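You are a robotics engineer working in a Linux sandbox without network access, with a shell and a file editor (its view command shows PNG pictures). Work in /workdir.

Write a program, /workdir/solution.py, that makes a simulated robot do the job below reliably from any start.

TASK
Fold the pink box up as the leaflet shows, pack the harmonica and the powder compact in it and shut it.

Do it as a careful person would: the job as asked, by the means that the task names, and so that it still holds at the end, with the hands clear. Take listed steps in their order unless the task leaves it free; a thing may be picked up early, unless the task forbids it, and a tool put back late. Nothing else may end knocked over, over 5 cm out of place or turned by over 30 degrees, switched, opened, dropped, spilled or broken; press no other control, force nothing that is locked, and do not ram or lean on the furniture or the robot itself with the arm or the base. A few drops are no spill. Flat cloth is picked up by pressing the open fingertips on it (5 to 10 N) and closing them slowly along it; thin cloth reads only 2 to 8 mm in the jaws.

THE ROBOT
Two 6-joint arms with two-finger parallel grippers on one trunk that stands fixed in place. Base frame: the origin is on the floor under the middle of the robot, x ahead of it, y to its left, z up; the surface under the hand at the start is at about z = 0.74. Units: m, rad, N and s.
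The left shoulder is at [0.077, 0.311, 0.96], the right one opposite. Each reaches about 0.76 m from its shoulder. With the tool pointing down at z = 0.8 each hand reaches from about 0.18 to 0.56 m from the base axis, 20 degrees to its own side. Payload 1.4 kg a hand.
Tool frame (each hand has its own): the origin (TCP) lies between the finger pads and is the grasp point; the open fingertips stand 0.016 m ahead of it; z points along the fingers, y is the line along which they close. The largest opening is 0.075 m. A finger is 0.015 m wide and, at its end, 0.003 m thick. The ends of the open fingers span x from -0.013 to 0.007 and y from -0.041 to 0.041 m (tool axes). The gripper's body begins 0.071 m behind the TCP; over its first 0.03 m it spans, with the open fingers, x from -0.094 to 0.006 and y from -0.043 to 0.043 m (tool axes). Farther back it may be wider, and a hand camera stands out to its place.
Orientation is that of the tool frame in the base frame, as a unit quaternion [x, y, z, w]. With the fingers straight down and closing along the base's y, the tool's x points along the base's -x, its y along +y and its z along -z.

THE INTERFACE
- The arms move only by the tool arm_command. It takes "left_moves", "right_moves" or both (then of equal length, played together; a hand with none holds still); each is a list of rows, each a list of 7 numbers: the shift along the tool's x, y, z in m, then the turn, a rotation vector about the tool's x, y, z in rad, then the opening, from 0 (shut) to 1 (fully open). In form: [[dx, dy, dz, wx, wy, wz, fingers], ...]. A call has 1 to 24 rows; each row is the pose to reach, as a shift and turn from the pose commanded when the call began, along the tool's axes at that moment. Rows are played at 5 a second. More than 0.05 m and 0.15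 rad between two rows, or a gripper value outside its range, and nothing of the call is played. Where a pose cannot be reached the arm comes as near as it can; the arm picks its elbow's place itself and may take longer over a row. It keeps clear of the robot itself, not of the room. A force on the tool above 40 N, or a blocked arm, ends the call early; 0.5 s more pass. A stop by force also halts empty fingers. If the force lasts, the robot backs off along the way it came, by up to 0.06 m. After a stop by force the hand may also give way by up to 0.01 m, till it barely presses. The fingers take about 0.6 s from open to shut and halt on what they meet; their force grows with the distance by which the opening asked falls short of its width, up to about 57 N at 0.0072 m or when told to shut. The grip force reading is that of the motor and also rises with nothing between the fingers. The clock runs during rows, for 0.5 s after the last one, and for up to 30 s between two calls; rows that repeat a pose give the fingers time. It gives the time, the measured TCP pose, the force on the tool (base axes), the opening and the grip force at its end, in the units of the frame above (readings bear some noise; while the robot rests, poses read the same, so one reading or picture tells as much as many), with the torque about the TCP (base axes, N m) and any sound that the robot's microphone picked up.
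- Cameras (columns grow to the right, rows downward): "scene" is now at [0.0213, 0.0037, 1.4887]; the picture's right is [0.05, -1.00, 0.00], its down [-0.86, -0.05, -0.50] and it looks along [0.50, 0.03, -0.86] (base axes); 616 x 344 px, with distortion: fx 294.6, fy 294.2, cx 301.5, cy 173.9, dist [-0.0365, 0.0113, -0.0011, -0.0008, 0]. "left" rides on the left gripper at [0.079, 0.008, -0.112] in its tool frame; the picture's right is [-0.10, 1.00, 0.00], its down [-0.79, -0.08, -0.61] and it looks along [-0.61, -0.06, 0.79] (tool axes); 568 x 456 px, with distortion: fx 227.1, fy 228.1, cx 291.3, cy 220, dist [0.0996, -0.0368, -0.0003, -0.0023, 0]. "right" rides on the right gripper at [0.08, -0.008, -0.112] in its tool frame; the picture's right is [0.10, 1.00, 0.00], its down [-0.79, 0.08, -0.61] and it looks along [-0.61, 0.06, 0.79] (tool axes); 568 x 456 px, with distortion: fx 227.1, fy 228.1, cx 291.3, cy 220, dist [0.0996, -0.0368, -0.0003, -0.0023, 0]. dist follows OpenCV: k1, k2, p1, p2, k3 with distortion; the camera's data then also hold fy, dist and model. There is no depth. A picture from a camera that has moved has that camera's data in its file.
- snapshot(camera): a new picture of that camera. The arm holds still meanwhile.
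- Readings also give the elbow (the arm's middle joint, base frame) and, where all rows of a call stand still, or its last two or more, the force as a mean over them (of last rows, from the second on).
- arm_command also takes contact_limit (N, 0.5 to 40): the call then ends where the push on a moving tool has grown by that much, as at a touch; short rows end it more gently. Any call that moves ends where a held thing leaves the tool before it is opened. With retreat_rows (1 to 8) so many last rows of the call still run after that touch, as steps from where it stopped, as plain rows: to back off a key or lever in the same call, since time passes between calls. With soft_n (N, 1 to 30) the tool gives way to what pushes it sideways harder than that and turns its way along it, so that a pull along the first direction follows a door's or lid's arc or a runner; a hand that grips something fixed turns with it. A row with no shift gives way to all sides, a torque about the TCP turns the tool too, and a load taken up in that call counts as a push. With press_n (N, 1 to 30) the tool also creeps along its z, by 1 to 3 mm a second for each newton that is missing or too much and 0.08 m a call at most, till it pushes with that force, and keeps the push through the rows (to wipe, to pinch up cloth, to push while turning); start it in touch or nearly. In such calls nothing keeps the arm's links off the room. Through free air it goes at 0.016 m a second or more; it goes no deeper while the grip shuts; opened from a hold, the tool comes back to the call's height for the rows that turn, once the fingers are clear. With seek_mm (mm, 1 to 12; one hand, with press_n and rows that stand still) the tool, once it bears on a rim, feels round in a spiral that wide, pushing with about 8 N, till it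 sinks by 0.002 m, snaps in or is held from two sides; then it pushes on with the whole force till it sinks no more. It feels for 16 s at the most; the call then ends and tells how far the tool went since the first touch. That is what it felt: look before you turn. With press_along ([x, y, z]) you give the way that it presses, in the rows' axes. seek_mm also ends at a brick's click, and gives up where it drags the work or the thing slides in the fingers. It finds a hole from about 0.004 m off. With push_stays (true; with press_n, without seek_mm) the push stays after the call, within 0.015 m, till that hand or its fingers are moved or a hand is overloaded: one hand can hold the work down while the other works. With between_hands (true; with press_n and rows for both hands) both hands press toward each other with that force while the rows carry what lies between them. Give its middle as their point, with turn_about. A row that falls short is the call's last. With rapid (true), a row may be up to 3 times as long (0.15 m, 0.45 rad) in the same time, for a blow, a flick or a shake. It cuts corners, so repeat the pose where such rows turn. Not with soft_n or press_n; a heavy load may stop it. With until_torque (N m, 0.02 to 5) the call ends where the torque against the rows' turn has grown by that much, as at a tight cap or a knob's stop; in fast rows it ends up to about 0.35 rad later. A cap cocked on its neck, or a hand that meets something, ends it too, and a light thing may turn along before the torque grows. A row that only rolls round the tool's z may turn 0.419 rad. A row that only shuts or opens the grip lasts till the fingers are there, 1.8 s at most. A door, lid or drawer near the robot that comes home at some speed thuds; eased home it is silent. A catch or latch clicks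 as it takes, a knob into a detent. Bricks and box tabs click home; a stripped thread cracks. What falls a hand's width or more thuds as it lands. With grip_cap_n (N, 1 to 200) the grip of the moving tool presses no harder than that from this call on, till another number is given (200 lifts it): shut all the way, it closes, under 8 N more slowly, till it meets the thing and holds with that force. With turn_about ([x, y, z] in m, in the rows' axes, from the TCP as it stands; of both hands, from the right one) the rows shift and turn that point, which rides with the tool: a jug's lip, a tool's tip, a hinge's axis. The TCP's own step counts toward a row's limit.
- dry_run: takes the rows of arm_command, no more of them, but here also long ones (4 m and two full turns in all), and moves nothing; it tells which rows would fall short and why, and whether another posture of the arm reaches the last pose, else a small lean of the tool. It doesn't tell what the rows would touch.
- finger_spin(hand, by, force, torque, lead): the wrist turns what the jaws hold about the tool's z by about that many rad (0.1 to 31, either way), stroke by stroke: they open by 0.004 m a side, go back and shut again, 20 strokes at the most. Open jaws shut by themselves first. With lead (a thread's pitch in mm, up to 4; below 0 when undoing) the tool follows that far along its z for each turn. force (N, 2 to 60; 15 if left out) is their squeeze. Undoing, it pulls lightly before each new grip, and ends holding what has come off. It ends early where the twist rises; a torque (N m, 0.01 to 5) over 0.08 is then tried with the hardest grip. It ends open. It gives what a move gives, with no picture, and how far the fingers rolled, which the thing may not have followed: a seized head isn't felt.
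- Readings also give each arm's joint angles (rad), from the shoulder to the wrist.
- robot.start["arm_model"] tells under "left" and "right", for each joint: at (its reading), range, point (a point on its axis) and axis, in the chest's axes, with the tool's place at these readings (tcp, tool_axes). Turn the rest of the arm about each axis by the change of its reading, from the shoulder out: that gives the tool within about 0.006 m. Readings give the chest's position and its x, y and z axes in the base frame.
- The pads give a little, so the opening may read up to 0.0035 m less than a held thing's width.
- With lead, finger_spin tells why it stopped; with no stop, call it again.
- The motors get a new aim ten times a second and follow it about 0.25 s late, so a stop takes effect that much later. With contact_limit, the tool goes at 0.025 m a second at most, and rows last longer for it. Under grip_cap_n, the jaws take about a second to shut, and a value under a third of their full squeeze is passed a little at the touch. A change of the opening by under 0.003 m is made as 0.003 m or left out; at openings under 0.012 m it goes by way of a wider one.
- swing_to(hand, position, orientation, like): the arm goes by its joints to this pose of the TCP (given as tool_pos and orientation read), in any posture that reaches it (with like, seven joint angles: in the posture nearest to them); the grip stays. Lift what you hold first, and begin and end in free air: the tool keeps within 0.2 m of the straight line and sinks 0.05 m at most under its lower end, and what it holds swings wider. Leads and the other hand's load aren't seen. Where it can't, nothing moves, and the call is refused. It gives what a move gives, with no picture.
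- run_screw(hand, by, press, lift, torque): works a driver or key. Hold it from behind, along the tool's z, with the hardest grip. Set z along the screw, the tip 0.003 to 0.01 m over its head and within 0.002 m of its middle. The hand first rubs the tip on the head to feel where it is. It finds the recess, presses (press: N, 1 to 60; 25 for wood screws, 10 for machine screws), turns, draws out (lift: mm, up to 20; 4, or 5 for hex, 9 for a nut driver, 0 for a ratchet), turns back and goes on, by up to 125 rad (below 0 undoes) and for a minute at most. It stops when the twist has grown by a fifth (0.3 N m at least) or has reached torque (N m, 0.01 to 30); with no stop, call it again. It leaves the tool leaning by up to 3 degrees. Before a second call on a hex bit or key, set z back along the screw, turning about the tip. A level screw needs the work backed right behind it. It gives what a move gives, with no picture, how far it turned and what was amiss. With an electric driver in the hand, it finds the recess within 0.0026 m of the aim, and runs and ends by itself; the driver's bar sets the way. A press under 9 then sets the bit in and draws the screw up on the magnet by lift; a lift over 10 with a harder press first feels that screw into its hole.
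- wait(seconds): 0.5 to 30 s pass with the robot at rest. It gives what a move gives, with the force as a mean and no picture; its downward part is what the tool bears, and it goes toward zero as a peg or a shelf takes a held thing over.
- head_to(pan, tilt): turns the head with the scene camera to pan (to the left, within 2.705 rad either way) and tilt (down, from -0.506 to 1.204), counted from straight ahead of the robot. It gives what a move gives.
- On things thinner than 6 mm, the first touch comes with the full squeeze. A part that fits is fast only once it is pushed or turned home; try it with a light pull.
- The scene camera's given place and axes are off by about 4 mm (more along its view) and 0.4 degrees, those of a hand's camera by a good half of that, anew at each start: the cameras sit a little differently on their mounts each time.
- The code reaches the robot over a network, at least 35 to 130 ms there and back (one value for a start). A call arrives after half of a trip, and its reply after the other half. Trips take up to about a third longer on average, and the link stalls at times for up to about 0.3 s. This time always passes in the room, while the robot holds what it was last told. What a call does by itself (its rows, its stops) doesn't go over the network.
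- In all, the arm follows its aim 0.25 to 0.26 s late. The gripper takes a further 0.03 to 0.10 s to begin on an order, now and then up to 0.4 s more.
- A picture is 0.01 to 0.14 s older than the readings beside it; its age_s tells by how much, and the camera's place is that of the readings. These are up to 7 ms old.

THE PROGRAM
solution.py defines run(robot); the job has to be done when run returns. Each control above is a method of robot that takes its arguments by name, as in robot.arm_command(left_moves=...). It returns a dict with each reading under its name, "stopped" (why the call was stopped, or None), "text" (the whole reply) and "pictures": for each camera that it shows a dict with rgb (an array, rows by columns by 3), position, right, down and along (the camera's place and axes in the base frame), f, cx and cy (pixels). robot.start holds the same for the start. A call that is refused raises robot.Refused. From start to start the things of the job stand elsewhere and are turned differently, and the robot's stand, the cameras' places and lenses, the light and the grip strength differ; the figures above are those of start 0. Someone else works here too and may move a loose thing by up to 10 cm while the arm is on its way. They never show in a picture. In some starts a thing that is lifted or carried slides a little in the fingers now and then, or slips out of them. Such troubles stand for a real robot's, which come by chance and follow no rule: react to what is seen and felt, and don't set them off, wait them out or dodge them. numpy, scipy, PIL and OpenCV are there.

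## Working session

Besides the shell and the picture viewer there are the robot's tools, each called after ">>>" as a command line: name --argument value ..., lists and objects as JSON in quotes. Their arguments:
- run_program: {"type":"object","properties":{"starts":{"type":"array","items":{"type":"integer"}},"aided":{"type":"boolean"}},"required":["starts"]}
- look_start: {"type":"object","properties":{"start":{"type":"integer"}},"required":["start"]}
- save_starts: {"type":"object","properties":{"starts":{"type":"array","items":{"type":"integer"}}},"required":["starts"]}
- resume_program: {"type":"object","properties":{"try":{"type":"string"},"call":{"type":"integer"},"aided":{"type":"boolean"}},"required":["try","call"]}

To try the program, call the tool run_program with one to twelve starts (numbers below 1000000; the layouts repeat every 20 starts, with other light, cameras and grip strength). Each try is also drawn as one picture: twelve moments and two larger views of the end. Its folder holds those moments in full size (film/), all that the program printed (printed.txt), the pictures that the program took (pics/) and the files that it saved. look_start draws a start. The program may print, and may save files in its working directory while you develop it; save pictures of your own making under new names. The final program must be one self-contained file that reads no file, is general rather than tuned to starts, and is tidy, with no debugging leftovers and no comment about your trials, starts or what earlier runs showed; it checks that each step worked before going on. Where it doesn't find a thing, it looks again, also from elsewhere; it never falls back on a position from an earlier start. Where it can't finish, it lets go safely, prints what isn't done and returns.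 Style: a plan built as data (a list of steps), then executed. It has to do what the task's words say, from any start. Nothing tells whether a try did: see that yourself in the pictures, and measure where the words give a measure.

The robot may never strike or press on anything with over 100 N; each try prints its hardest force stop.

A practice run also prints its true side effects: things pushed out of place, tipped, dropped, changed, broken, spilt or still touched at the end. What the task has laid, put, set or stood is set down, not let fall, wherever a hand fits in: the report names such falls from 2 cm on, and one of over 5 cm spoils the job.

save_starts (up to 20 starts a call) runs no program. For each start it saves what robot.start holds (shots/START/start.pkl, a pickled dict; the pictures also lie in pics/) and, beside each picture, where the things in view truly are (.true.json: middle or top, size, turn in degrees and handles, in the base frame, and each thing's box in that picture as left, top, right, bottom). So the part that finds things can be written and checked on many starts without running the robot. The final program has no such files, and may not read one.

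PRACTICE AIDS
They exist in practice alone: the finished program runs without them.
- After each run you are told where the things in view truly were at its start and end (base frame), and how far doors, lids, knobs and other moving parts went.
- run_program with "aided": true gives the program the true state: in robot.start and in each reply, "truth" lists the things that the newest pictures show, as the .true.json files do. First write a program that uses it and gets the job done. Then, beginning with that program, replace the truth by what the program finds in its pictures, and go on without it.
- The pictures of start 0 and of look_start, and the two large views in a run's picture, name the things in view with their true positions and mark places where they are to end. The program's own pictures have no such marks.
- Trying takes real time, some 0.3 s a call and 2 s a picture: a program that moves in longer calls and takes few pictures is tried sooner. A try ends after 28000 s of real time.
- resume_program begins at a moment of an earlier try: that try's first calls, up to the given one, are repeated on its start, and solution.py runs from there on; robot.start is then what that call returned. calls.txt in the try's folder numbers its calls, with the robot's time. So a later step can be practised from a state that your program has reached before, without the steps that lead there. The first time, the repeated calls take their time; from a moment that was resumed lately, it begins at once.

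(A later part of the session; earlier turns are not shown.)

```bash
cd /workdir; cat src/k_plan.py; cat dev/z2.py dev/z3.py; cat dev/mk.sh dev/pk.sh
```

```text
# ---------------------------------------------------------------- the plan

@dataclass(frozen=True, eq=False)
class Step:
    """A function with its arguments, and the step by which the other hand holds the box meanwhile."""
    goal: str
    work: object
    arguments: tuple = ()
    hold: object = None


PIN_INNER = Step("pin the inner wall", pin, ("right", ON_INNER_WALL, 17))
PIN_FRONT = Step("pin the front wall", pin, ("right", ON_FRONT_WALL, 22))
PIN_LID = Step("pin the lid", pin, ("left", ON_LID, 22))
HOLD_SIDE = Step("hold the far side", hold_side, ("left",))
HOLD_FRONT = Step("hold the front wall", hold_front, ("right",))

PLAN = [
    Step("find the box", find_box),
    Step("calibrate the left arm", calibrate, ("left",)),
    Step("calibrate the right arm", calibrate, ("right",)),
    Step("make room for the blank", make_room, ((0.370, 0.002, 23), (0, 0.5, -100))),
    Step("slide the blank into reach", drag, (10,)),
    Step("fold the near side up", fold_lying, ("left", Crease("side-", 40, U), PRESS_SIDE), PIN_INNER),
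    Step("fold the far side up", fold_lying, ("left", Crease("side+", 45, U), PRESS_SIDE), PIN_INNER),
    Step("keep the blank in reach", drag, (14,)),
    Step("lift the inner wall's edge", lift_edge, ("right", Crease("inner", -20, V), 38, 22)),
    Step("fold the far front ear in", fold_ear, ("right", "front ear+", 1, -0.25), PIN_LID),
    Step("fold the near front ear in", fold_ear, ("right", "front ear-", 1, -0.2), PIN_LID),
    Step("fold the near back ear in", flatten_ear, ("left", "back ear-"), PIN_FRONT),
    Step("fold the far back ear in", flatten_ear, ("left", "back ear+"), PIN_FRONT),
    Step("fold the front wall up", raise_front, ("right",), HOLD_SIDE),
    Step("roll the inner wall in", roll_in, ("right",), HOLD_SIDE),
    Step("press the tabs home", seat_tabs, ("right",), HOLD_SIDE),
    Step("make room for the lid", make_room, ((0.372, -0.09, -5), (0, 0.77, 0))),
    Step("fold the back wall up", fold_back, ("left", FLAP), HOLD_FRONT),
    Step("lay the lid down to crease it", lay_lid, ("left",), HOLD_FRONT),
    Step("fold the near wing", fold_lying, ("left", Crease("wing-", 226, U), PRESS_WING), HOLD_FRONT),
    Step("fold the far wing", fold_lying, ("left", Crease("wing+", 226, U), PRESS_WING), HOLD_FRONT),
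    Step("fold the flap", fold_lying, ("left", FLAP, PRESS_FLAP), HOLD_FRONT),
    Step("raise the back wall and the lid again", raise_lid, ("left",), HOLD_FRONT),
    Step("pack the harmonica", pack, (HARMONICA,)),
    Step("pack the powder compact", pack, (COMPACT,)),
    Step("shut the lid", shut_lid, ("left",), HOLD_FRONT),
]
ATTEMPTS = 4


def free_hands(job):
    """Lays down what is held and takes both hands off the box, the working one first."""
    put_back(job)
    holder = job.hold.arguments[0] if job.hold else "left"
    job.hold = None
    for hand in (OTHER[holder], holder):
        let_go(job, hand)


def carry_out(job, step):
    """Takes the hold that a step asks for, unless the other hand has it already, and does the step."""
    if step.hold is not job.hold or step.hold is None:
        free_hands(job)
        if step.hold:
            step.hold.work(job, *step.hold.arguments)
            job.hold = step.hold
    step.work(job, *step.arguments)


def take_stock(job, step):
    """After trouble: frees the hands, sees anew how the box lies and brings a blank that has strayed back."""
    free_hands(job)
    for hand in HANDS:
        job.hands.aim_afresh(hand)
    find_box(job)
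    for argument in step.arguments:
        if isinstance(argument, Crease):
            job.measure(argument.name)
    if job.work_place is not None and job.angle("front") < 10:
        drag(job, 14)


def achieve(job, step):
    for attempt in range(ATTEMPTS):
        try:
            if attempt:
                take_stock(job, step)
            carry_out(job, step)
            return True
        except (Trouble, job.robot.Refused) as trouble:
            print(f"Trouble while trying to {step.goal}: {trouble}")
    return False


def withdraw(job):
    for _ in range(ATTEMPTS):
        try:
            return free_hands(job)
        except (Trouble, job.robot.Refused) as trouble:
            print(f"Trouble while letting go: {trouble}")


def run(robot):
    job, steps = Job(robot), list(PLAN)
    while steps and achieve(job, steps[0]):
        steps.pop(0)
    withdraw(job)
    print("Not done: " + "; ".join(step.goal for step in steps) if steps else "The box is folded, packed and shut.")

ATTEMPTS=3; MAXCALLS=700; SPLIT=('raise_lid',); LAST=22
def run(robot): dev_run(robot,('124_start125',418))

ATTEMPTS=4; MAXCALLS=800; SPLIT=('tip_lid',)
def run(robot): dev_run(robot)
#!/bin/bash
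cd /workdir; cat src/*.py dev/wrap.py "$@" > solution.py
#!/bin/bash
# one line per move with the peek that follows
/workdir/dev/lg.sh "$@" | sed -E 's/ o \[[^]]*\]//; s/box\([-0-9,]*\)//; s/ +/ /g' | awk '/^#[0-9]+ [a-z+-]+=/{sub(/^#[0-9]+/,""); printf " ->%s",$0; next} {printf "\n%s",$0} END{print ""}' | cut -c1-150
```

```bash
cd /workdir; cat src/h_fold.py
```

```text
# ---------------------------------------------------------------- folding

FINGER = 3.0
BITE = 13.0


def crease_keeps(bend):
    """The angle to which a crease springs back from its sharpest bend."""
    return max(0.0, 0.57 * (bend - 12.5))


def touch_down(job, hand, pose, above=12):
    """Lowers a hand gently onto its place and then builds up the pose's push."""
    job.hands.move(hand, pose.shifted(above * UP), mm=14)
    job.hands.learn_trim(hand)
    job.hands.move(hand, pose.shifted(-UP), pose, mm=4)


def carried(pose, shift, twist):
    """A pose that goes along as the box is shifted and turned."""
    return pose.but(at=turn(UP, twist) @ pose.at + shift, axes=turn(UP, twist) @ pose.axes)


ON_INNER_WALL = Pose((-10, -170, CARD), frame(leaning(V, 24), V), 0)
ON_FRONT_WALL = ON_INNER_WALL.but(at=(-10, -124, CARD))
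ON_LID = Pose((35, 255, CARD), frame(-UP, V), 0)


DRAG_GRIPS = {"left": ON_LID.but(at=(25, 165, CARD)), "right": ON_FRONT_WALL.but(at=(-40, -120, CARD))}


def drag_once(job):
    """Slides the blank with each hand's fingertips pressed on one of its ends, the harder the farther that end goes."""
    hands = job.hands
    for hand, grip in DRAG_GRIPS.items():
        hands.travel(hand, grip.shifted(80 * UP))
    job.check("scene")
    shift, twist = way_to(job, job.work_place)
    ways = {hand: carried(grip, shift, twist).at - grip.at for hand, grip in DRAG_GRIPS.items()}
    lengths = {hand: np.linalg.norm(way) + 1 for hand, way in ways.items()}
    longest, pushes = max(lengths.values()), {}
    for hand, grip in DRAG_GRIPS.items():
        press = 2 + 11 * lengths[hand] / longest
        touch_down(job, hand, grip.but(push=-press * UP))
        pushes[hand] = press * (0.5 * ways[hand] / lengths[hand] - UP)
    count = 1 + int(longest / 24)
    for share in np.minimum(np.arange(1, count + 5) / count, 1):
        goals = {hand: carried(grip, share * shift, share * twist).but(push=pushes[hand]) for hand, grip in DRAG_GRIPS.items()}
        hands.move_both(goals, {hand: length / count / 4.5 for hand, length in lengths.items()})
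        lags = {hand: (goal.at - hands.pose(hand).at) * (1, 1, 0) for hand, goal in goals.items()}
        if share == 1 and max(map(np.linalg.norm, lags.values())) < 5:
            break
        pushes = {hand: pushes[hand] + 0.1 * lags[hand] for hand in HANDS}
    for lift in (0, 60):
        hands.move_both({hand: hands.pose(hand).shifted(lift * UP) for hand in HANDS}, dict.fromkeys(HANDS, 20))
    job.belief.reset(PART["box"], job.work_place, (0.01, 0.01, 0.06))
    if not job.look("scene", 10):
        find_box(job)


def drag(job, mm):
    """Slides the blank to its work place, unless it lies within so many mm of it."""
    for _ in range(4):
        if not is_at(job, job.work_place, mm, 0.007 * mm):
            drag_once(job)
    if not is_at(job, job.work_place, 18, 0.12):
        raise Trouble("the box does not slide to where it can be worked on")


class Crease:
    """The crease of a panel whose parent lies flat, as a hand that closes its jaws along `jaws` works it."""

    def __init__(self, name, along, jaws):
        (u, v), (du, dv) = PANELS[name][1:3]
        self.name, self.out, self.jaws = name, np.array([du, dv, 0.0]), np.array(jaws, float)
        self.hinge = np.array([u, along, CARD / 2] if du else [along, v, CARD / 2])
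        self.width = max(np.dot(corner - self.hinge[:2], (du, dv)) for corner in PANELS[name][3][0])
        self.outer = np.sign(np.dot(self.jaws, self.out))

    def axes(self, tilt):
        return frame(leaning(self.out, tilt), self.jaws)

    def on_outside(self, angle, radius):
        """A point on the panel's outer face when it stands at this angle."""
        return self.hinge + radius * leaning(self.out, 90 + angle) + CARD / 2 * leaning(self.out, angle)

    def hover(self, angle=0):
        """Open jaws over the panel, from where the hand's camera sees it."""
        return self.astride(-3, WIDE, 12).shifted((45 + 0.6 * angle) * UP)

    def astride(self, tilt, gap, inset, press=0.0):
        """The inner fingertip presses on the card, so far inside the crease."""
        return Pose(self.hinge - inset * self.out + CARD / 2 * UP, self.axes(tilt), gap,
                    (0, -self.outer * (gap / 2 + FINGER), TIP), -press * UP)

    def by_edge(self, angle, press=0.0, gap=None):
        """The panel's edge lies a little way up the outer pad; the inner fingertip lies on its face."""
        slant = np.radians(min(angle, 90))
        if gap is None:
            gap = min(WIDE, BITE / np.tan(slant) + CARD / np.sin(slant))
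        return Pose(self.on_outside(angle, self.width), self.axes(max(angle - 90, 0)), gap,
                    (0, self.outer * gap / 2, TIP - BITE), -press * UP)

    def on_face(self, angle, tilt, gap, press):
        """The outer fingertip presses on the outer face of a panel that is bent over."""
        return Pose(self.on_outside(angle, self.width - BITE), self.axes(tilt), gap,
                    (0, self.outer * gap / 2, TIP), press * leaning(-self.out, 0.5 * (180 - angle)))


# The push (N) that pins the card while the jaws close, which drags at the hand and adds to its load.
LIGHT_PIN = 22


def pry_up(job, hand, crease, tilt=23, press=27):
    """Pins the card with one fingertip, grips the lying panel's edge with the other pad and tilts the hand.

    Each stroke starts from what the crease kept of the last. True once two have held."""
    hands, gap, level, strokes = job.hands, 67.5, -3, 0
    inset = gap + FINGER - crease.width
    tilted = crease.astride(tilt, gap - 6, inset - 3, press)
    for _ in range(5):
        gripping = crease.astride(level, gap, inset, LIGHT_PIN).but(gap=gap - 9)
        touch_down(job, hand, crease.astride(level, WIDE, inset, LIGHT_PIN))
        hands.move(hand, gripping, rest=3, grip_cap_n=18)
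        if hands.reading[hand + "_grip_force"] < 3 and not strokes:
            hands.move(hand, crease.astride(level, WIDE, inset), crease.astride(level, WIDE, inset).shifted(12 * UP))
            level = max(level - 2.5, -8)
            continue
        hands.move(hand, gripping.but(push=tilted.push), tilted.but(gap=gap - 20), degrees=6)
        strokes += hands.reading[hand + "_grip_force"] > 3
        hands.move(hand, tilted.but(gap=WIDE, push=-12 * UP), rest=1)
        hands.move(hand, crease.astride(tilt, WIDE, inset), crease.astride(tilt / 2, WIDE, inset).shifted(12 * UP))
        if strokes == 2:
            break
    hands.move(hand, crease.hover(), grip_cap_n=200)
    job.expect(crease.name, 7 * strokes, 3)
    return strokes == 2


def pinch_up(job, hand, crease, top):
    """Shuts the jaws on a raised panel, which stands it up, and bends it on to `top`. True if they hold it."""
    angle = job.angle(crease.name)
    touch_down(job, hand, crease.by_edge(angle, gap=WIDE).shifted(8 * crease.out), above=25)
    poses = [crease.by_edge(a, 6) for a in (angle, 30, 40, 50, 65, 90, top) if a >= angle]
    job.hands.move(hand, *[pose.but(gap=max(pose.gap - 5, 0)) for pose in poses], mm=6, degrees=5, rest=1)
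    return job.hands.gap(hand) > 0.8


# How a bent panel is pressed down: its angle, the hand's tilt, the jaws' gap and the push.
PRESS_SIDE = ((136, 44, 0, 19.5), (141, 42, 14, 22), (149, 20, 26, 24.5), (157, 4, 28, 26))
PRESS_WING = ((130, 38, 0, 8), (139, 34, 14, 9), (156, 16, 26, 10), (176, 2, 28, 18))
PRESS_FLAP = ((134, 40, 0, 4), (134, 36, 14, 3))


def press_flat(job, hand, crease, pressing):
    """Bends a raised panel over, presses it down and lets it rise again slowly. False if the jaws missed it."""
    if not pinch_up(job, hand, crease, pressing[0][0] - 4):
        job.hands.move(hand, job.hands.pose(hand).but(gap=WIDE), crease.hover(90))
        return False
    bend = pressing[-1][0]
    kept = crease_keeps(bend) + 5
    for row in pressing:
        job.hands.move(hand, crease.on_face(*row), mm=6, degrees=4, rest=1)
    last = crease.on_face(kept - 16, 0, 28, 0)
    job.hands.move(hand, *[crease.on_face(a, 0, 28, 0) for a in np.linspace(bend - 12, kept - 16, 5)], mm=10)
    job.hands.move(hand, last.shifted(35 * UP), crease.hover(kept))
    job.expect(crease.name, kept)
    for name in CREASES:
        if PANELS[name][0] == crease.name:
            job.expect(name, -17)
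    return True


def fold_lying(job, hand, crease, pressing):
    """Folds a panel that lies on the table: pries it up, then presses it flat so that it stays upright."""
    job.hands.travel(hand, crease.hover(100))
    for _ in range(4):
        job.hands.move(hand, crease.hover(job.angle(crease.name)))
        job.check(hand)
        if job.angle(crease.name) < 24:
            pried = pry_up(job, hand, crease)
            job.check(hand)
            if not pried and job.angle(crease.name) < 14:
                continue
        if press_flat(job, hand, crease, pressing):
            job.check(hand)
            if job.shows(crease.name, 10):
                return
        job.expect(crease.name, 18, 8)
    raise Trouble(f"the {crease.name} panel does not stay up")


def lift_edge(job, hand, crease, tilt, press):
    """Pries a lying panel up a little, so that a finger gets under its edge."""
    job.hands.travel(hand, crease.hover().shifted(70 * UP))
    job.hands.move(hand, crease.hover())
    job.check(hand)
    if not pry_up(job, hand, crease, tilt, press):
        raise Trouble(f"the {crease.name} panel does not come off the table")
    job.expect(crease.name, 20, 5)


def on_panel(angles, name, spot, pointing, face, gap=0.0, press=0.0):
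    """Fingertips at a spot of a panel, pointing along it, with the tool's y out of its inner (1) or outer (-1) face."""
    R, t = panel_poses(angles)[name]
    return Pose(R @ (*spot, CARD / 2) + t, R @ frame((*pointing, 0), face * UP), gap, push=-press * UP)


def back_off(pose, mm):
    return pose.shifted(-mm * pose.axes[:, 2])


def pin(job, hand, pose, press):
    """Holds the card down on the table with the shut fingertips."""
    job.hands.travel(hand, pose.shifted(110 * UP))
    touch_down(job, hand, pose.but(push=-press * UP))


def fold_ear(job, hand, name, face, slant):
    """Pinches an ear from above and twists it well past its place."""
    side, (u, v), (_, dv), _ = PANELS[name]
    s, stands, splay, top = np.sign(u), job.angle(side), job.angle(name), 163

    def grip(ear, wall=88, gap=0.0):
        return on_panel({**job.belief.angles(), side: wall, name: ear}, name, (s * 123, v + dv * 38), (-s, dv * slant), face, gap)

    def around(ear):
        return grip(ear, gap=45).but(at=grip(ear, stands).at)

    job.hands.travel(hand, around(splay / 2).shifted(85 * UP))
    job.hands.move(hand, around(splay / 2).shifted(40 * UP))
    job.check(hand)
    job.hands.move(hand, around(splay / 2), mm=14)
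    job.hands.move(hand, grip(0), mm=4, rest=1)
    job.hands.move(hand, *[grip(ear) for ear in np.linspace(0, top, 7)[1:]], rest=1)
    held = job.hands.gap(hand) > 0.8
    kept = crease_keeps(top)
    job.hands.move(hand, grip(110), grip(kept), around(kept), around(kept).shifted(85 * UP), mm=14)
    if not held:
        raise Trouble(f"the {name} slipped from the jaws")
    job.expect(name, kept)
    job.check(hand)


def flatten_ear(job, hand, name):
    """Sweeps a back ear round with one finger and squeezes it against its side wall, so that it stays square."""
    side, (u, v), _, _ = PANELS[name]
    s, height = np.sign(u), 36
    root = s * (81.5 + height / np.tan(np.radians(job.angle(side))))

    def finger(inward, behind, gap, push=(0, 0)):
        axes = frame(leaning(-V, 14) + 0.008 * max(4 - inward, 0) * s * U, U)
        return Pose((root - s * inward, v + behind, height), axes, gap, (0, -s * gap / 2, TIP), (-s * push[0], push[1], push[1]))

    job.hands.travel(hand, finger(-32, 44, 0).shifted(90 * UP))
    job.hands.move(hand, finger(-32, 44, 0).shifted(45 * UP))
    job.check(hand)
    job.hands.move(hand, finger(-32, 44, 0), finger(-8, 44, 0), finger(10, 42, 0, (1.7, -1)), finger(32, 30, 0, (0.5, -2)),
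                   finger(34, 26, 66, (0, -2.3)), finger(33, 0, 62, (0, -2.5)), finger(25, -26, 52, (0, -1.5)), mm=10)
    shut = finger(0, -28, 0).but(at=(s * 80, v - 28, height))
    job.hands.move(hand, shut, mm=4, rest=2)
    held = job.hands.gap(hand) > 4
    job.hands.move(hand, finger(16, -28, 18), finger(38, -12, 41), finger(40, 12, 48), finger(40, 12, 60).shifted(40 * UP),
                   finger(40, -40, 60).shifted(40 * UP), finger(40, -40, 60), mm=12)
    job.hands.move(hand, finger(50, -40, 44, (2, 0)), mm=4, rest=1)
    job.hands.move(hand, finger(40, -40, 66), finger(40, -40, 66).shifted(70 * UP), mm=12)
    if not held:
        raise Trouble(f"the {name} slipped from the finger")
    job.expect(name, crease_keeps(175))
    job.expect(side, 87)
    job.check(hand)


def side_grip(job, wall, gap=0.0, press=0.0):
    return on_panel({**job.belief.angles(), "side+": wall}, "side+", (122, 30), (-1, -0.85), -1, gap, press)


def hold_side(job, hand):
    """Pinches the far side wall, as it leans, and presses the box onto the table."""
    around = side_grip(job, 87, 70)
    job.hands.travel(hand, around.shifted(90 * UP))
    job.hands.move(hand, around.shifted(40 * UP))
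    job.check(hand)
    job.hands.move(hand, around, mm=14)
    job.hands.move(hand, side_grip(job, 87), rest=2)
    if job.hands.gap(hand) < 0.8:
        raise Trouble("the jaws missed the side wall")
    job.hands.move(hand, side_grip(job, 90.5, 0, 16))


def let_go(job, hand):
    """Takes a hand's push off, opens jaws that hold card, lifts the hand clear and parks it."""
    pose = job.hands.pose(hand)
    holding = job.hands.gap(hand) > pose.gap + 0.8
    rise = max(125 - pose.at[2], 40 * holding) * UP
    if rise[2] > 10:
        free = pose.but(gap=job.hands.gap(hand) + 32) if holding else pose
        job.hands.move(hand, pose, free, rest=1)
        job.hands.move(hand, free.shifted(0.6 * rise), free.shifted(rise + 30 * SIDE[hand] * V), grip_cap_n=200)
    job.hands.park(hand)


# Where the front wall is worked, across the box; nearer to the robot while the gripper's body is low over the table.
ALONG_FRONT, ALONG_FRONT_LOW = -38, -51


def raise_front(job, hand):
    """Pinches the pried inner wall and carries the front wall up by it, with little bend between the two."""
    def grip(front, bend, gap=0.0):
        angles = {**job.belief.angles(), "front": front, "rim": 0.15 * bend, "inner": 0.85 * bend}
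        return on_panel(angles, "inner", (ALONG_FRONT_LOW, -200 + BITE), (0, 1), 1, gap)

    def under_edge(front, bend, gap):
        pose = grip(front, bend)
        return Pose(back_off(pose, BITE).at, slanted, gap, (0, -gap / 2 - CARD / 2, TIP - BITE - 2))

    slanted = frame(leaning(V, 42), V)
    outside = Pose((ALONG_FRONT_LOW, -210, 2), frame(leaning(V, 28), V), 48, (0, -24, TIP))
    beneath = Pose((ALONG_FRONT_LOW, -191, 2), slanted, 40, (0, -20, TIP))
    job.hands.travel(hand, outside.shifted(110 * UP))
    job.hands.move(hand, outside.shifted(50 * UP))
    job.check(hand)
    touch_down(job, hand, outside)
    job.hands.move(hand, beneath, under_edge(1, 24, 30), under_edge(5, 32, 12), grip(10, 38), mm=6, rest=1)
    job.hands.move(hand, *[grip(front, 40 - 0.25 * front) for front in (24, 38, 52, 66, 78)], mm=10, rest=1)
    held = job.hands.gap(hand) > 0.8
    job.hands.move(hand, grip(60, 20), grip(40, 20), grip(40, 20, 36), back_off(grip(40, 20, 36), 35), mm=12)
    if not held:
        raise Trouble("the jaws missed the inner wall")


def on_inner_wall(front, rim, inner, reach, tilt, gap, ahead, down):
    """The leading fingertip on the inner wall's outer face, `reach` beyond its crease, pushing ahead and down."""
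    R, t = panel_poses({**dict.fromkeys(CREASES, 0), "front": front, "rim": rim, "inner": inner})["inner"]
    return Pose(R @ (ALONG_FRONT, -142.5 - reach, 0) + t, frame(leaning(V, tilt), V), gap,
                (0, gap / 2 + FINGER / 2, TIP), ahead * V - down * UP)


# The inner wall is pushed close to its crease, so that the narrow rim bends first.
UPRIGHT = [(50, 3, 26, 16, 45, 50, 1.5, 0), (65, 3, 29, 15, 45, 50, 2, 0), (80, 4, 32, 15, 45, 44, 2.5, 0.5)]
ROLL_OVER = [(90, 8, 40, 15, 48, 36, 6, 4), (90, 22, 45, 15, 48, 30, 6.5, 7.5), (90, 48, 45, 16, 36, 25, 4.5, 9),
             (90, 72, 45, 18, 24, 23, 3, 9), (90, 90, 47, 23, 10, 23, 2, 7)]
ROLL_DOWN = [(90, 90, 56, 32, 2, 26, 2, 5), (90, 90, 62, 45, 0, 30, 2, 4), (90, 90, 65, 54, 0, 32, 2, 2)]


def roll_in(job, hand):
    """Pushes the front wall upright, rolls the inner wall in over the ears and squeezes it home."""
    def push(rows):
        for row in rows:
            job.hands.move(hand, on_inner_wall(*row), mm=8)

    start = on_inner_wall(34, 2, 22, 16, 45, 50, 0, 0).shifted((ALONG_FRONT_LOW - ALONG_FRONT) * U)
    job.hands.move(hand, start.shifted((0, -57, 52)), start.shifted((0, -35, 12)), start.shifted((0, -8, 0)), mm=14)
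    push(UPRIGHT)
    for name, angle, sigma in zip(("front", "rim", "inner"), UPRIGHT[-1], (8, 2, 6)):
        job.expect(name, angle, sigma)
    job.check(hand)
    push(ROLL_OVER)
    job.hands.move(OTHER[hand], side_grip(job, 88.7, 0, 16))
    push(ROLL_DOWN)
    job.hands.move(hand, astride_front(8), astride_front(0), mm=4, rest=2)
    for name, angle in (("front", 90), ("rim", 88), ("inner", 92)):
        job.expect(name, angle, 0.5)


def astride_front(gap, height=11):
    """The jaws about the double wall, leant so that the other hand has room on the rim."""
    return Pose((ALONG_FRONT, -73, height), frame(leaning(U, 25), V), gap)


def holds_front(job, hand):
    return 6 < job.hands.gap(hand) < 12


def clasp_front(job, hand):
    """Shuts a double wall that has sprung open: one finger stands the front wall up, the other sweeps the inner in."""
    def outside(v, height, tilt, gap, ahead=0.0):
        return Pose((ALONG_FRONT, v, height), frame(leaning(V, tilt), V), gap, (0, -gap / 2, TIP), ahead * V)

    job.hands.travel(hand, outside(-150, 130, 45, 66))
    job.hands.move(hand, outside(-150, 30, 45, 66))
    job.hands.move(hand, outside(-110, 30, 45, 66), outside(-80, 40, 45, 66, 2.5), outside(-79, 38, 20, 52, 2.5),
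                   outside(-79, 24, 5, 42, 2.5), outside(-79, 14, 0, 36, 2), mm=8)
    job.hands.move(hand, astride_front(8), astride_front(0), mm=4, rest=2)


ON_RIM = Pose((62, -71, 63), frame(-0.33 * U - 0.55 * V - UP, U + 0.5 * V), 0)


def seat_tabs(job, hand):
    """The other hand presses on the rim while the jaws ease off the double wall, till both tabs have clicked home."""
    hands, helper = job.hands, OTHER[hand]
    if not holds_front(job, hand):
        clasp_front(job, hand)
    if not holds_front(job, hand):
        raise Trouble("the inner wall does not lie against the front wall")
    job.hold = None
    let_go(job, helper)
    hands.travel(helper, ON_RIM.shifted((0, 70, 80)))
    hands.move(helper, ON_RIM.shifted((0, 15, 30)))
    job.check(helper)
    grip = hands.pose(hand)
    touch_down(job, helper, ON_RIM.but(push=-8 * UP))
    for press in (20, 24, 26, 26, 26):
        if hands.clicks < 2:
            hands.move(hand, grip, rest=2)
            hands.move(helper, ON_RIM.but(push=-press * UP), rest=1)
            hands.move(hand, grip.but(gap=10), grip.but(gap=10), grip.but(gap=16), rest=1)
    hands.move(helper, ON_RIM, ON_RIM.shifted(15 * UP), ON_RIM.shifted((0, 70, 80)))
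    hands.park(helper)
    hands.move(hand, grip.but(gap=40), grip.but(gap=44).shifted(80 * UP))
    if not hands.clicks:
        raise Trouble("the tabs do not click home")
```

```bash
cd /workdir; cat src/f_hands.py src/g_job.py
```

```text
# ---------------------------------------------------------------- moving the hands

WIDE = 75.0
TIP = 16.0
# A hand that is commanded farther ahead of its place than this (m) is taken for blocked.
LONGEST_LEAD = 0.1
# How far a hand may fall short of a pose, in mm; a degree counts as 1.7 mm.
WORST_MISS = 30
# An elbow that is straighter than this (rad) has to swing far and fast for a small move of the hand.
BENT_ELBOW = 0.7
STAND_FRONT, STAND_TOP = 0.17, 0.88


class Trouble(Exception):
    """A step did not work."""


@dataclass(frozen=True)
class Pose:
    """Where a hand is to be, in box axes and mm: its `point` (tool axes) is at `at` and pushes with `push` (N)."""
    at: tuple
    axes: np.ndarray
    gap: float = WIDE
    point: tuple = (0, 0, TIP)
    push: tuple = (0, 0, 0)

    def but(self, **changes):
        return replace(self, **changes)

    def shifted(self, shift):
        return self.but(at=np.add(self.at, shift), push=(0, 0, 0))

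    def toward(self, other, share):
        def mix(a, b):
            return np.multiply(a, 1 - share) + np.multiply(b, share)
        return Pose(mix(self.at, other.at), self.axes @ from_rotvec(share * to_rotvec(self.axes.T @ other.axes)),
                    mix(self.gap, other.gap), mix(self.point, other.point), mix(self.push, other.push))


def read_pose(reading, hand):
    return Rotation.from_quat(reading[hand + "_orientation"]).as_matrix(), np.array(reading[hand + "_tool_pos"])


def relative_row(origin, command):
    (R, place), (axes, at, gap) = origin, command
    return [*map(float, R.T @ (at - place)), *map(float, to_rotvec(R.T @ axes)), gap / WIDE]


def is_slight(report):
    """Whether a call ended for no more than something that slid off the fingers or a row that fell just short."""
    short = re.search(r"short by ([\d.]+) m and ([\d.]+) rad", report)
    return float(short[1]) < 0.005 and float(short[2]) < 0.15 if short else "left the tool" in report


class Hands:
    """Drives the arms, making up for their flaws, their softness and their joints' friction.

    The robot counts rows from the pose last commanded, which is kept as a hand's `aim`."""

    def __init__(self, robot, belief):
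        self.robot, self.belief, self.arms = robot, belief, belief.arms
        self.reading, self.clicks = robot.start, 0
        self.aim = {hand: read_pose(self.reading, hand) for hand in HANDS}
        self.goal, self.load, self.way, self.trim = {}, {}, {}, {}
        self.opening = {hand: min(WIDE, self.gap(hand)) for hand in HANDS}
        self.parking = {hand: arm.solve_afresh(np.diag([-1.0, 1, -1]), np.array([0.3, SIDE[hand] * 0.36, 0.99]))[0]
                        for hand, arm in self.arms.items()}
        for hand in HANDS:
            self.give_up_goal(hand)

    def call(self, control, **arguments):
        """Calls one of the robot's controls and counts the clicks that were heard meanwhile."""
        reply = getattr(self.robot, control)(**arguments)
        self.clicks += "".join(re.findall("heard:.*", reply["text"])).count("click")
        return reply

    def give_up_goal(self, hand):
        self.goal[hand] = self.joints(hand)
        self.load[hand], self.way[hand], self.trim[hand] = np.zeros((3, 6))

    def joints(self, hand):
        return np.array(self.reading[hand + "_joint angles"])[JOINTS]

    def gap(self, hand):
        return self.reading[hand + "_finger_gap"] * 1000

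    def pose(self, hand, point=(0, 0, TIP), q=None):
        """The pose that a hand has, or has at the joint readings q."""
        R, place = self.arms[hand].pose(self.joints(hand) if q is None else q, self.belief.flaw(hand))
        B, centre = self.belief.box()
        return Pose(B.T @ ((place - centre) * 1000 + R @ point), B.T @ R, self.opening[hand], point)

    def solve(self, hand, pose, seed=None):
        """Joint readings for a pose, the joint torques of its push, and the miss in mm."""
        B, centre = self.belief.box()
        R, arm, flaw = B @ pose.axes, self.arms[hand], self.belief.flaw(hand)
        lever = R @ pose.point / 1000
        place = centre + B @ pose.at / 1000 - lever
        q, miss = arm.solve_afresh(R, place, flaw) if seed is None else arm.solve(R, place, seed, flaw)
        force = B @ pose.push
        return q, arm.chain(q)[2].T @ np.r_[force, np.cross(lever, force)], miss * 1000

    def outward(self, hand, pose):
        """The level direction from an arm's foot to a pose."""
        B, centre = self.belief.box()
        return unit((pose.at + B.T @ (centre - self.arms[hand].points[0]) * 1000) * (1, 1, 0))

    def strain(self, hand, pose):
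        """How far (mm) a hand falls short of a pose that lies a little farther out, and how near its joints' ends are."""
        q, _, miss = self.solve(hand, pose.shifted(10 * self.outward(hand, pose)))
        return miss + 20 * max(0.2 - np.minimum(q - self.arms[hand].low, self.arms[hand].high - q).min(), 0)

    def raised(self, hand, pose, mm):
        """A pose so much higher, drawn in toward the arm's foot as far as it takes to keep the elbow bent."""
        poses = [pose.shifted(mm * UP - slope * max(mm - 24, 0) * self.outward(hand, pose)) for slope in (0, 0.15, 0.3, 0.45)]
        return next((higher for higher in poses if self.solve(hand, higher)[0][2] > BENT_ELBOW), poses[-1])

    def command(self, hand):
        """The pose to command so that a hand reaches its goal and pushes with its load; it keeps off the stand."""
        arm, goal = self.arms[hand], self.goal[hand]
        lead = self.load[hand] / STIFFNESS + FRICTION_LAG * self.way[hand] + self.trim[hand]
        lead = lead * LONGEST_LEAD / max(np.linalg.norm(arm.pose(goal + lead)[1] - arm.pose(goal)[1]), LONGEST_LEAD)
        axes, place = arm.pose(np.clip(goal + lead, arm.low + 0.01, arm.high - 0.01))
        half = self.opening[hand] / 2 + 25
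        corners = [(x, side * y, z) for x, y, z in ((0, half, -51), (-90, half, -51), (-8, 43, -70), (98, 0, -122)) for side in (-1, 1)]
        corners = place + np.array(corners) @ axes.T / 1000
        place[0] += STAND_FRONT - corners[corners[:, 2] < STAND_TOP, 0].min(initial=STAND_FRONT)
        return axes, place, self.opening[hand]

    def play(self, paths, **options):
        """Runs, for one hand or both, a path of (joint readings, joint torques, opening in mm)."""
        queue = [{} for _ in max(paths.values(), key=len)]
        for hand, path in paths.items():
            for commands, (q, load, gap) in zip(queue, path + path[-1:] * len(queue)):
                self.way[hand] = np.clip(self.way[hand] + (q - self.goal[hand]) / 0.002, -1, 1)
                self.goal[hand], self.load[hand], self.opening[hand] = q, load, float(np.clip(gap, 0, WIDE))
                commands[hand] = self.command(hand)
        self.send(queue, **options)

    def next_rows(self, queue):
        """Takes as much from a queue of commands as one call holds, cut into rows that are short enough."""
        last, rows = self.aim, []
        while queue and len(rows) < 24:
            ways = {hand: (to_rotvec(last[hand][0].T @ axes), at - last[hand][1], gap)
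                    for hand, (axes, at, gap) in queue[0].items()}
            count = 1 + int(max(max(np.linalg.norm(twist) / 0.143, np.linalg.norm(shift) / 0.047)
                                for twist, shift, _ in ways.values()))
            last = {hand: (last[hand][0] @ from_rotvec(twist / count), last[hand][1] + shift / count, gap)
                    for hand, (twist, shift, gap) in ways.items()}
            rows.append(last)
            if count == 1:
                queue.pop(0)
        return rows

    def send(self, queue, **options):
        """Commands a queue of {hand: (axes, place, opening)}. A stop makes both arms aim at where they are."""
        breaks = 0
        while queue:
            rows, before = self.next_rows(queue), self.reading
            moving = list(rows[0])
            self.reading = self.call("arm_command", **options, **{
                hand + "_moves": [relative_row(self.aim[hand], row[hand]) for row in rows] for hand in moving})
            self.aim.update({hand: rows[-1][hand][:2] for hand in moving})
            report = self.reading["stopped"] or "".join(re.findall("out of reach.*", self.reading["text"]))
            if not report:
                continue
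            halted, breaks = HANDS if self.reading["stopped"] else moving, breaks + 1
            for hand in halted:
                self.aim[hand] = read_pose(before, hand)
                if hand in moving or np.linalg.norm(read_pose(self.reading, hand)[1] - self.aim[hand][1]) > 0.006:
                    self.aim_afresh(hand)
            if breaks > 3 or not is_slight(report):
                for hand in halted:
                    self.give_up_goal(hand)
                raise Trouble(f"the {moving[0]} arm's move ended early: {report}")
            for hand in halted:
                if hand not in moving and self.load[hand].any():
                    self.send([{hand: self.command(hand)}])
            row = re.search(r"row (\d+)", report)
            queue = rows[min(int(row[1]) if row else 0, len(rows) - 1):] + queue

    def aim_afresh(self, hand):
        """Commands outright the pose that a hand has, as a stop leaves its aim unknown."""
        self.aim[hand] = read_pose(self.reading, hand)
        with suppress(self.robot.Refused):
            self.reading = self.call("swing_to", hand=hand, position=self.reading[hand + "_tool_pos"],
                                     orientation=self.reading[hand + "_orientation"],
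                                     like=self.reading[hand + "_joint angles"])

    def reach(self, hand, pose, seed=None):
        q, load, miss = self.solve(hand, pose, seed)
        if miss > WORST_MISS:
            raise Trouble(f"a pose is out of the {hand} arm's reach")
        return q, load

    def path(self, hand, poses, mm, degrees):
        """Straight from pose to pose, by at most so many mm and degrees a row."""
        q, load, path = self.goal[hand], self.load[hand], []
        last = self.pose(hand, poses[0].point, q).but(push=poses[0].push)
        for pose in poses:
            count = 1 + int(max(np.linalg.norm(np.subtract(pose.at, last.at)) / mm, abs(pose.gap - last.gap) / 20,
                                np.degrees(np.linalg.norm(to_rotvec(last.axes.T @ pose.axes))) / degrees,
                                abs(self.solve(hand, pose.but(at=last.at, axes=last.axes), q)[1] - load).max() / 2))
            before, first = load, not path
            for share in np.arange(1, count + 1) / count:
                between = last.toward(pose, share)
                q, load = self.reach(hand, between, q)
                load = before + (load - before) * share if first else load
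                path.append((q, load, between.gap))
            last = pose
        return path

    def move(self, hand, *poses, mm=25, degrees=7, rest=0, **options):
        """Goes through the poses and rests for so many rows."""
        path = self.path(hand, poses, mm, degrees)
        self.play({hand: path + path[-1:] * rest}, **options)

    def move_both(self, poses, mm):
        self.play({hand: self.path(hand, [pose], mm[hand], 7) for hand, pose in poses.items()})

    def swing(self, hand, q, gap):
        """Goes by the joints, through free air."""
        count = 2 + int(abs(q - self.goal[hand]).max() / 0.11)
        self.trim[hand] = self.trim[hand] / 2
        self.play({hand: [(step, np.zeros(6), gap) for step in np.linspace(self.goal[hand], q, count + 1)[1:]]})

    def travel(self, hand, pose):
        self.swing(hand, self.reach(hand, pose)[0], pose.gap)

    def learn_trim(self, hand):
        """After a slow move through free air, lets the next moves make up for what this one missed."""
        self.trim[hand] = self.trim[hand] + 0.5 * np.clip(self.goal[hand] - self.joints(hand), -0.01, 0.01)

    def park(self, hand):
        if abs(self.parking[hand] - self.goal[hand]).max() > 0.05:
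            self.swing(hand, self.parking[hand], self.opening[hand])

# ---------------------------------------------------------------- looking

U, V = np.eye(3)[:2]
# Poses from which a left hand looks at the flat blank: its shift from the blank's middle (m),
# its lean away from the arm's foot and to its left, and its roll (degrees).
SURVEY = [((0.0, 0.09, 0.14), 0, 0, 0), ((0.07, 0.02, 0.07), 35, 0, 55), ((-0.03, 0.03, 0.07), 0, -30, 50),
          ((0.0, 0.0, 0.05), 0, 0, -10), ((0.03, 0.10, 0.07), 10, 25, -40), ((0.0, 0.06, 0.06), -5, -15, -70)]


def leaning(direction, degrees):
    """Points down, leant by so many degrees toward a level direction."""
    return np.sin(np.radians(degrees)) * unit(direction) - np.cos(np.radians(degrees)) * UP


class Job:
    """The robot, what it believes, and its ways to look."""

    def __init__(self, robot):
        self.robot = robot
        self.belief = Belief(robot.start)
        self.hands = Hands(robot, self.belief)
        self.hold = self.work_place = self.sight = self.taken = self.unsettled = None

    def snap(self, camera):
        """Takes a picture. The last sight is kept as (camera, view, the arm's joint readings)."""
        view = View(self.hands.call("snapshot", camera=camera)["pictures"][camera])
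        self.sight = (camera, view, None if camera == "scene" else self.hands.joints(camera))
        return view

    def viewpoint(self):
        return self.belief.camera(*self.sight, self.belief.mean)

    def look(self, camera, widest=10):
        """Updates the belief from a new picture. False if the picture does not fit it."""
        self.snap(camera)
        return self.belief.see(*self.sight, widest)

    def check(self, camera):
        """Looks at a box that may have slid a little; from the head, if a hand's camera makes nothing of it."""
        self.belief.loosen(PART["box"], (0.008, 0.008, 0.05))
        if not (self.look(camera, 16) or self.look("scene", 10)):
            raise Trouble("the box is not where it was")

    def expect(self, name, angle, sigma=3):
        self.belief.reset(FOLD[name], angle, sigma)

    def measure(self, name):
        """Takes from the last picture how far a crease is folded that may stand at any angle."""
        self.expect(name, self.belief.likeliest_fold(*self.sight, name), 8)

    def shows(self, name, rival):
        """Whether the last picture bears out the believed fold of a crease, as against a rival angle."""
        return self.belief.evidence(*self.sight, name, rival) > -0.2

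    def angle(self, name):
        return self.belief.mean[FOLD[name]]

    def on_table(self, at, axes, **more):
        """A hand's pose from a place (m) and axes in the base frame."""
        B, centre = self.belief.box()
        return Pose(B.T @ (at - centre) * 1000, B.T @ axes, **more)


def way_to(job, goal):
    """The shift (box axes, mm) and the turn (rad) that take the box to (x, y, yaw)."""
    B, centre = job.belief.box()
    return B.T @ (np.r_[goal[:2], TABLE] - centre) * 1000, (goal[2] - job.belief.mean[2] + np.pi) % (2 * np.pi) - np.pi


def is_at(job, goal, mm=7, radians=0.06):
    shift, twist = way_to(job, goal)
    return np.linalg.norm(shift) < mm and abs(twist) < radians


def head_views(job):
    """Pictures of the table from the head, turned anew for each, with the arms out of the way."""
    for hand in HANDS:
        job.hands.park(hand)
    for pan, tilt in ((0, 1.1), (0.35, 1.0), (-0.35, 1.0)):
        if not np.allclose(job.hands.reading["head pan, tilt"], (pan, tilt), atol=0.02):
            job.hands.reading = job.hands.call("head_to", pan=pan, tilt=tilt)
        yield job.snap("scene")


def find_box(job):
    if not any(job.belief.search_box(view) and job.belief.see(*job.sight, 6, 0.3) for view in head_views(job)):
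        raise Trouble("the box is not to be seen")


def calibrate(job, hand):
    """Learns an arm's flaws and its camera's mount by looking at the flat blank from several sides."""
    side, views, good = SIDE[hand], [], 0
    before = job.belief.mean.copy(), job.belief.cov.copy()
    for shift, out, across, roll in SURVEY:
        at = np.r_[np.clip(job.belief.box()[1][:2], (0.33, -0.03), (0.37, 0.03)), TABLE] + np.multiply(shift, (1, side, 1))
        ahead = unit((at - job.belief.arms[hand].points[0]) * (1, 1, 0))
        left = np.cross(UP, ahead)
        z = np.tan(np.radians(out)) * ahead + side * np.tan(np.radians(across)) * left - UP
        axes = frame(z, left) @ turn(UP, side * np.radians(roll))
        job.hands.travel(hand, job.on_table(at, axes))
        good += job.look(hand, 32 if good < 2 else 16)
        views.append(job.sight[1])
    job.belief.see_fingertips(hand, views)
    job.hands.park(hand)
    learnt = job.belief.mean.copy(), job.belief.cov.copy()
    job.belief.loosen(PART["box"], FIRST_SIGMA[PART["box"]])
    still = job.look("scene", 10) and is_at(job, learnt[0][PART["box"]], 4, 0.02)
    job.belief.mean, job.belief.cov = learnt if still and good >= 4 else before
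    if not still or good < 4:
        raise Trouble(f"the {hand} camera does not see the blank lie still")
```

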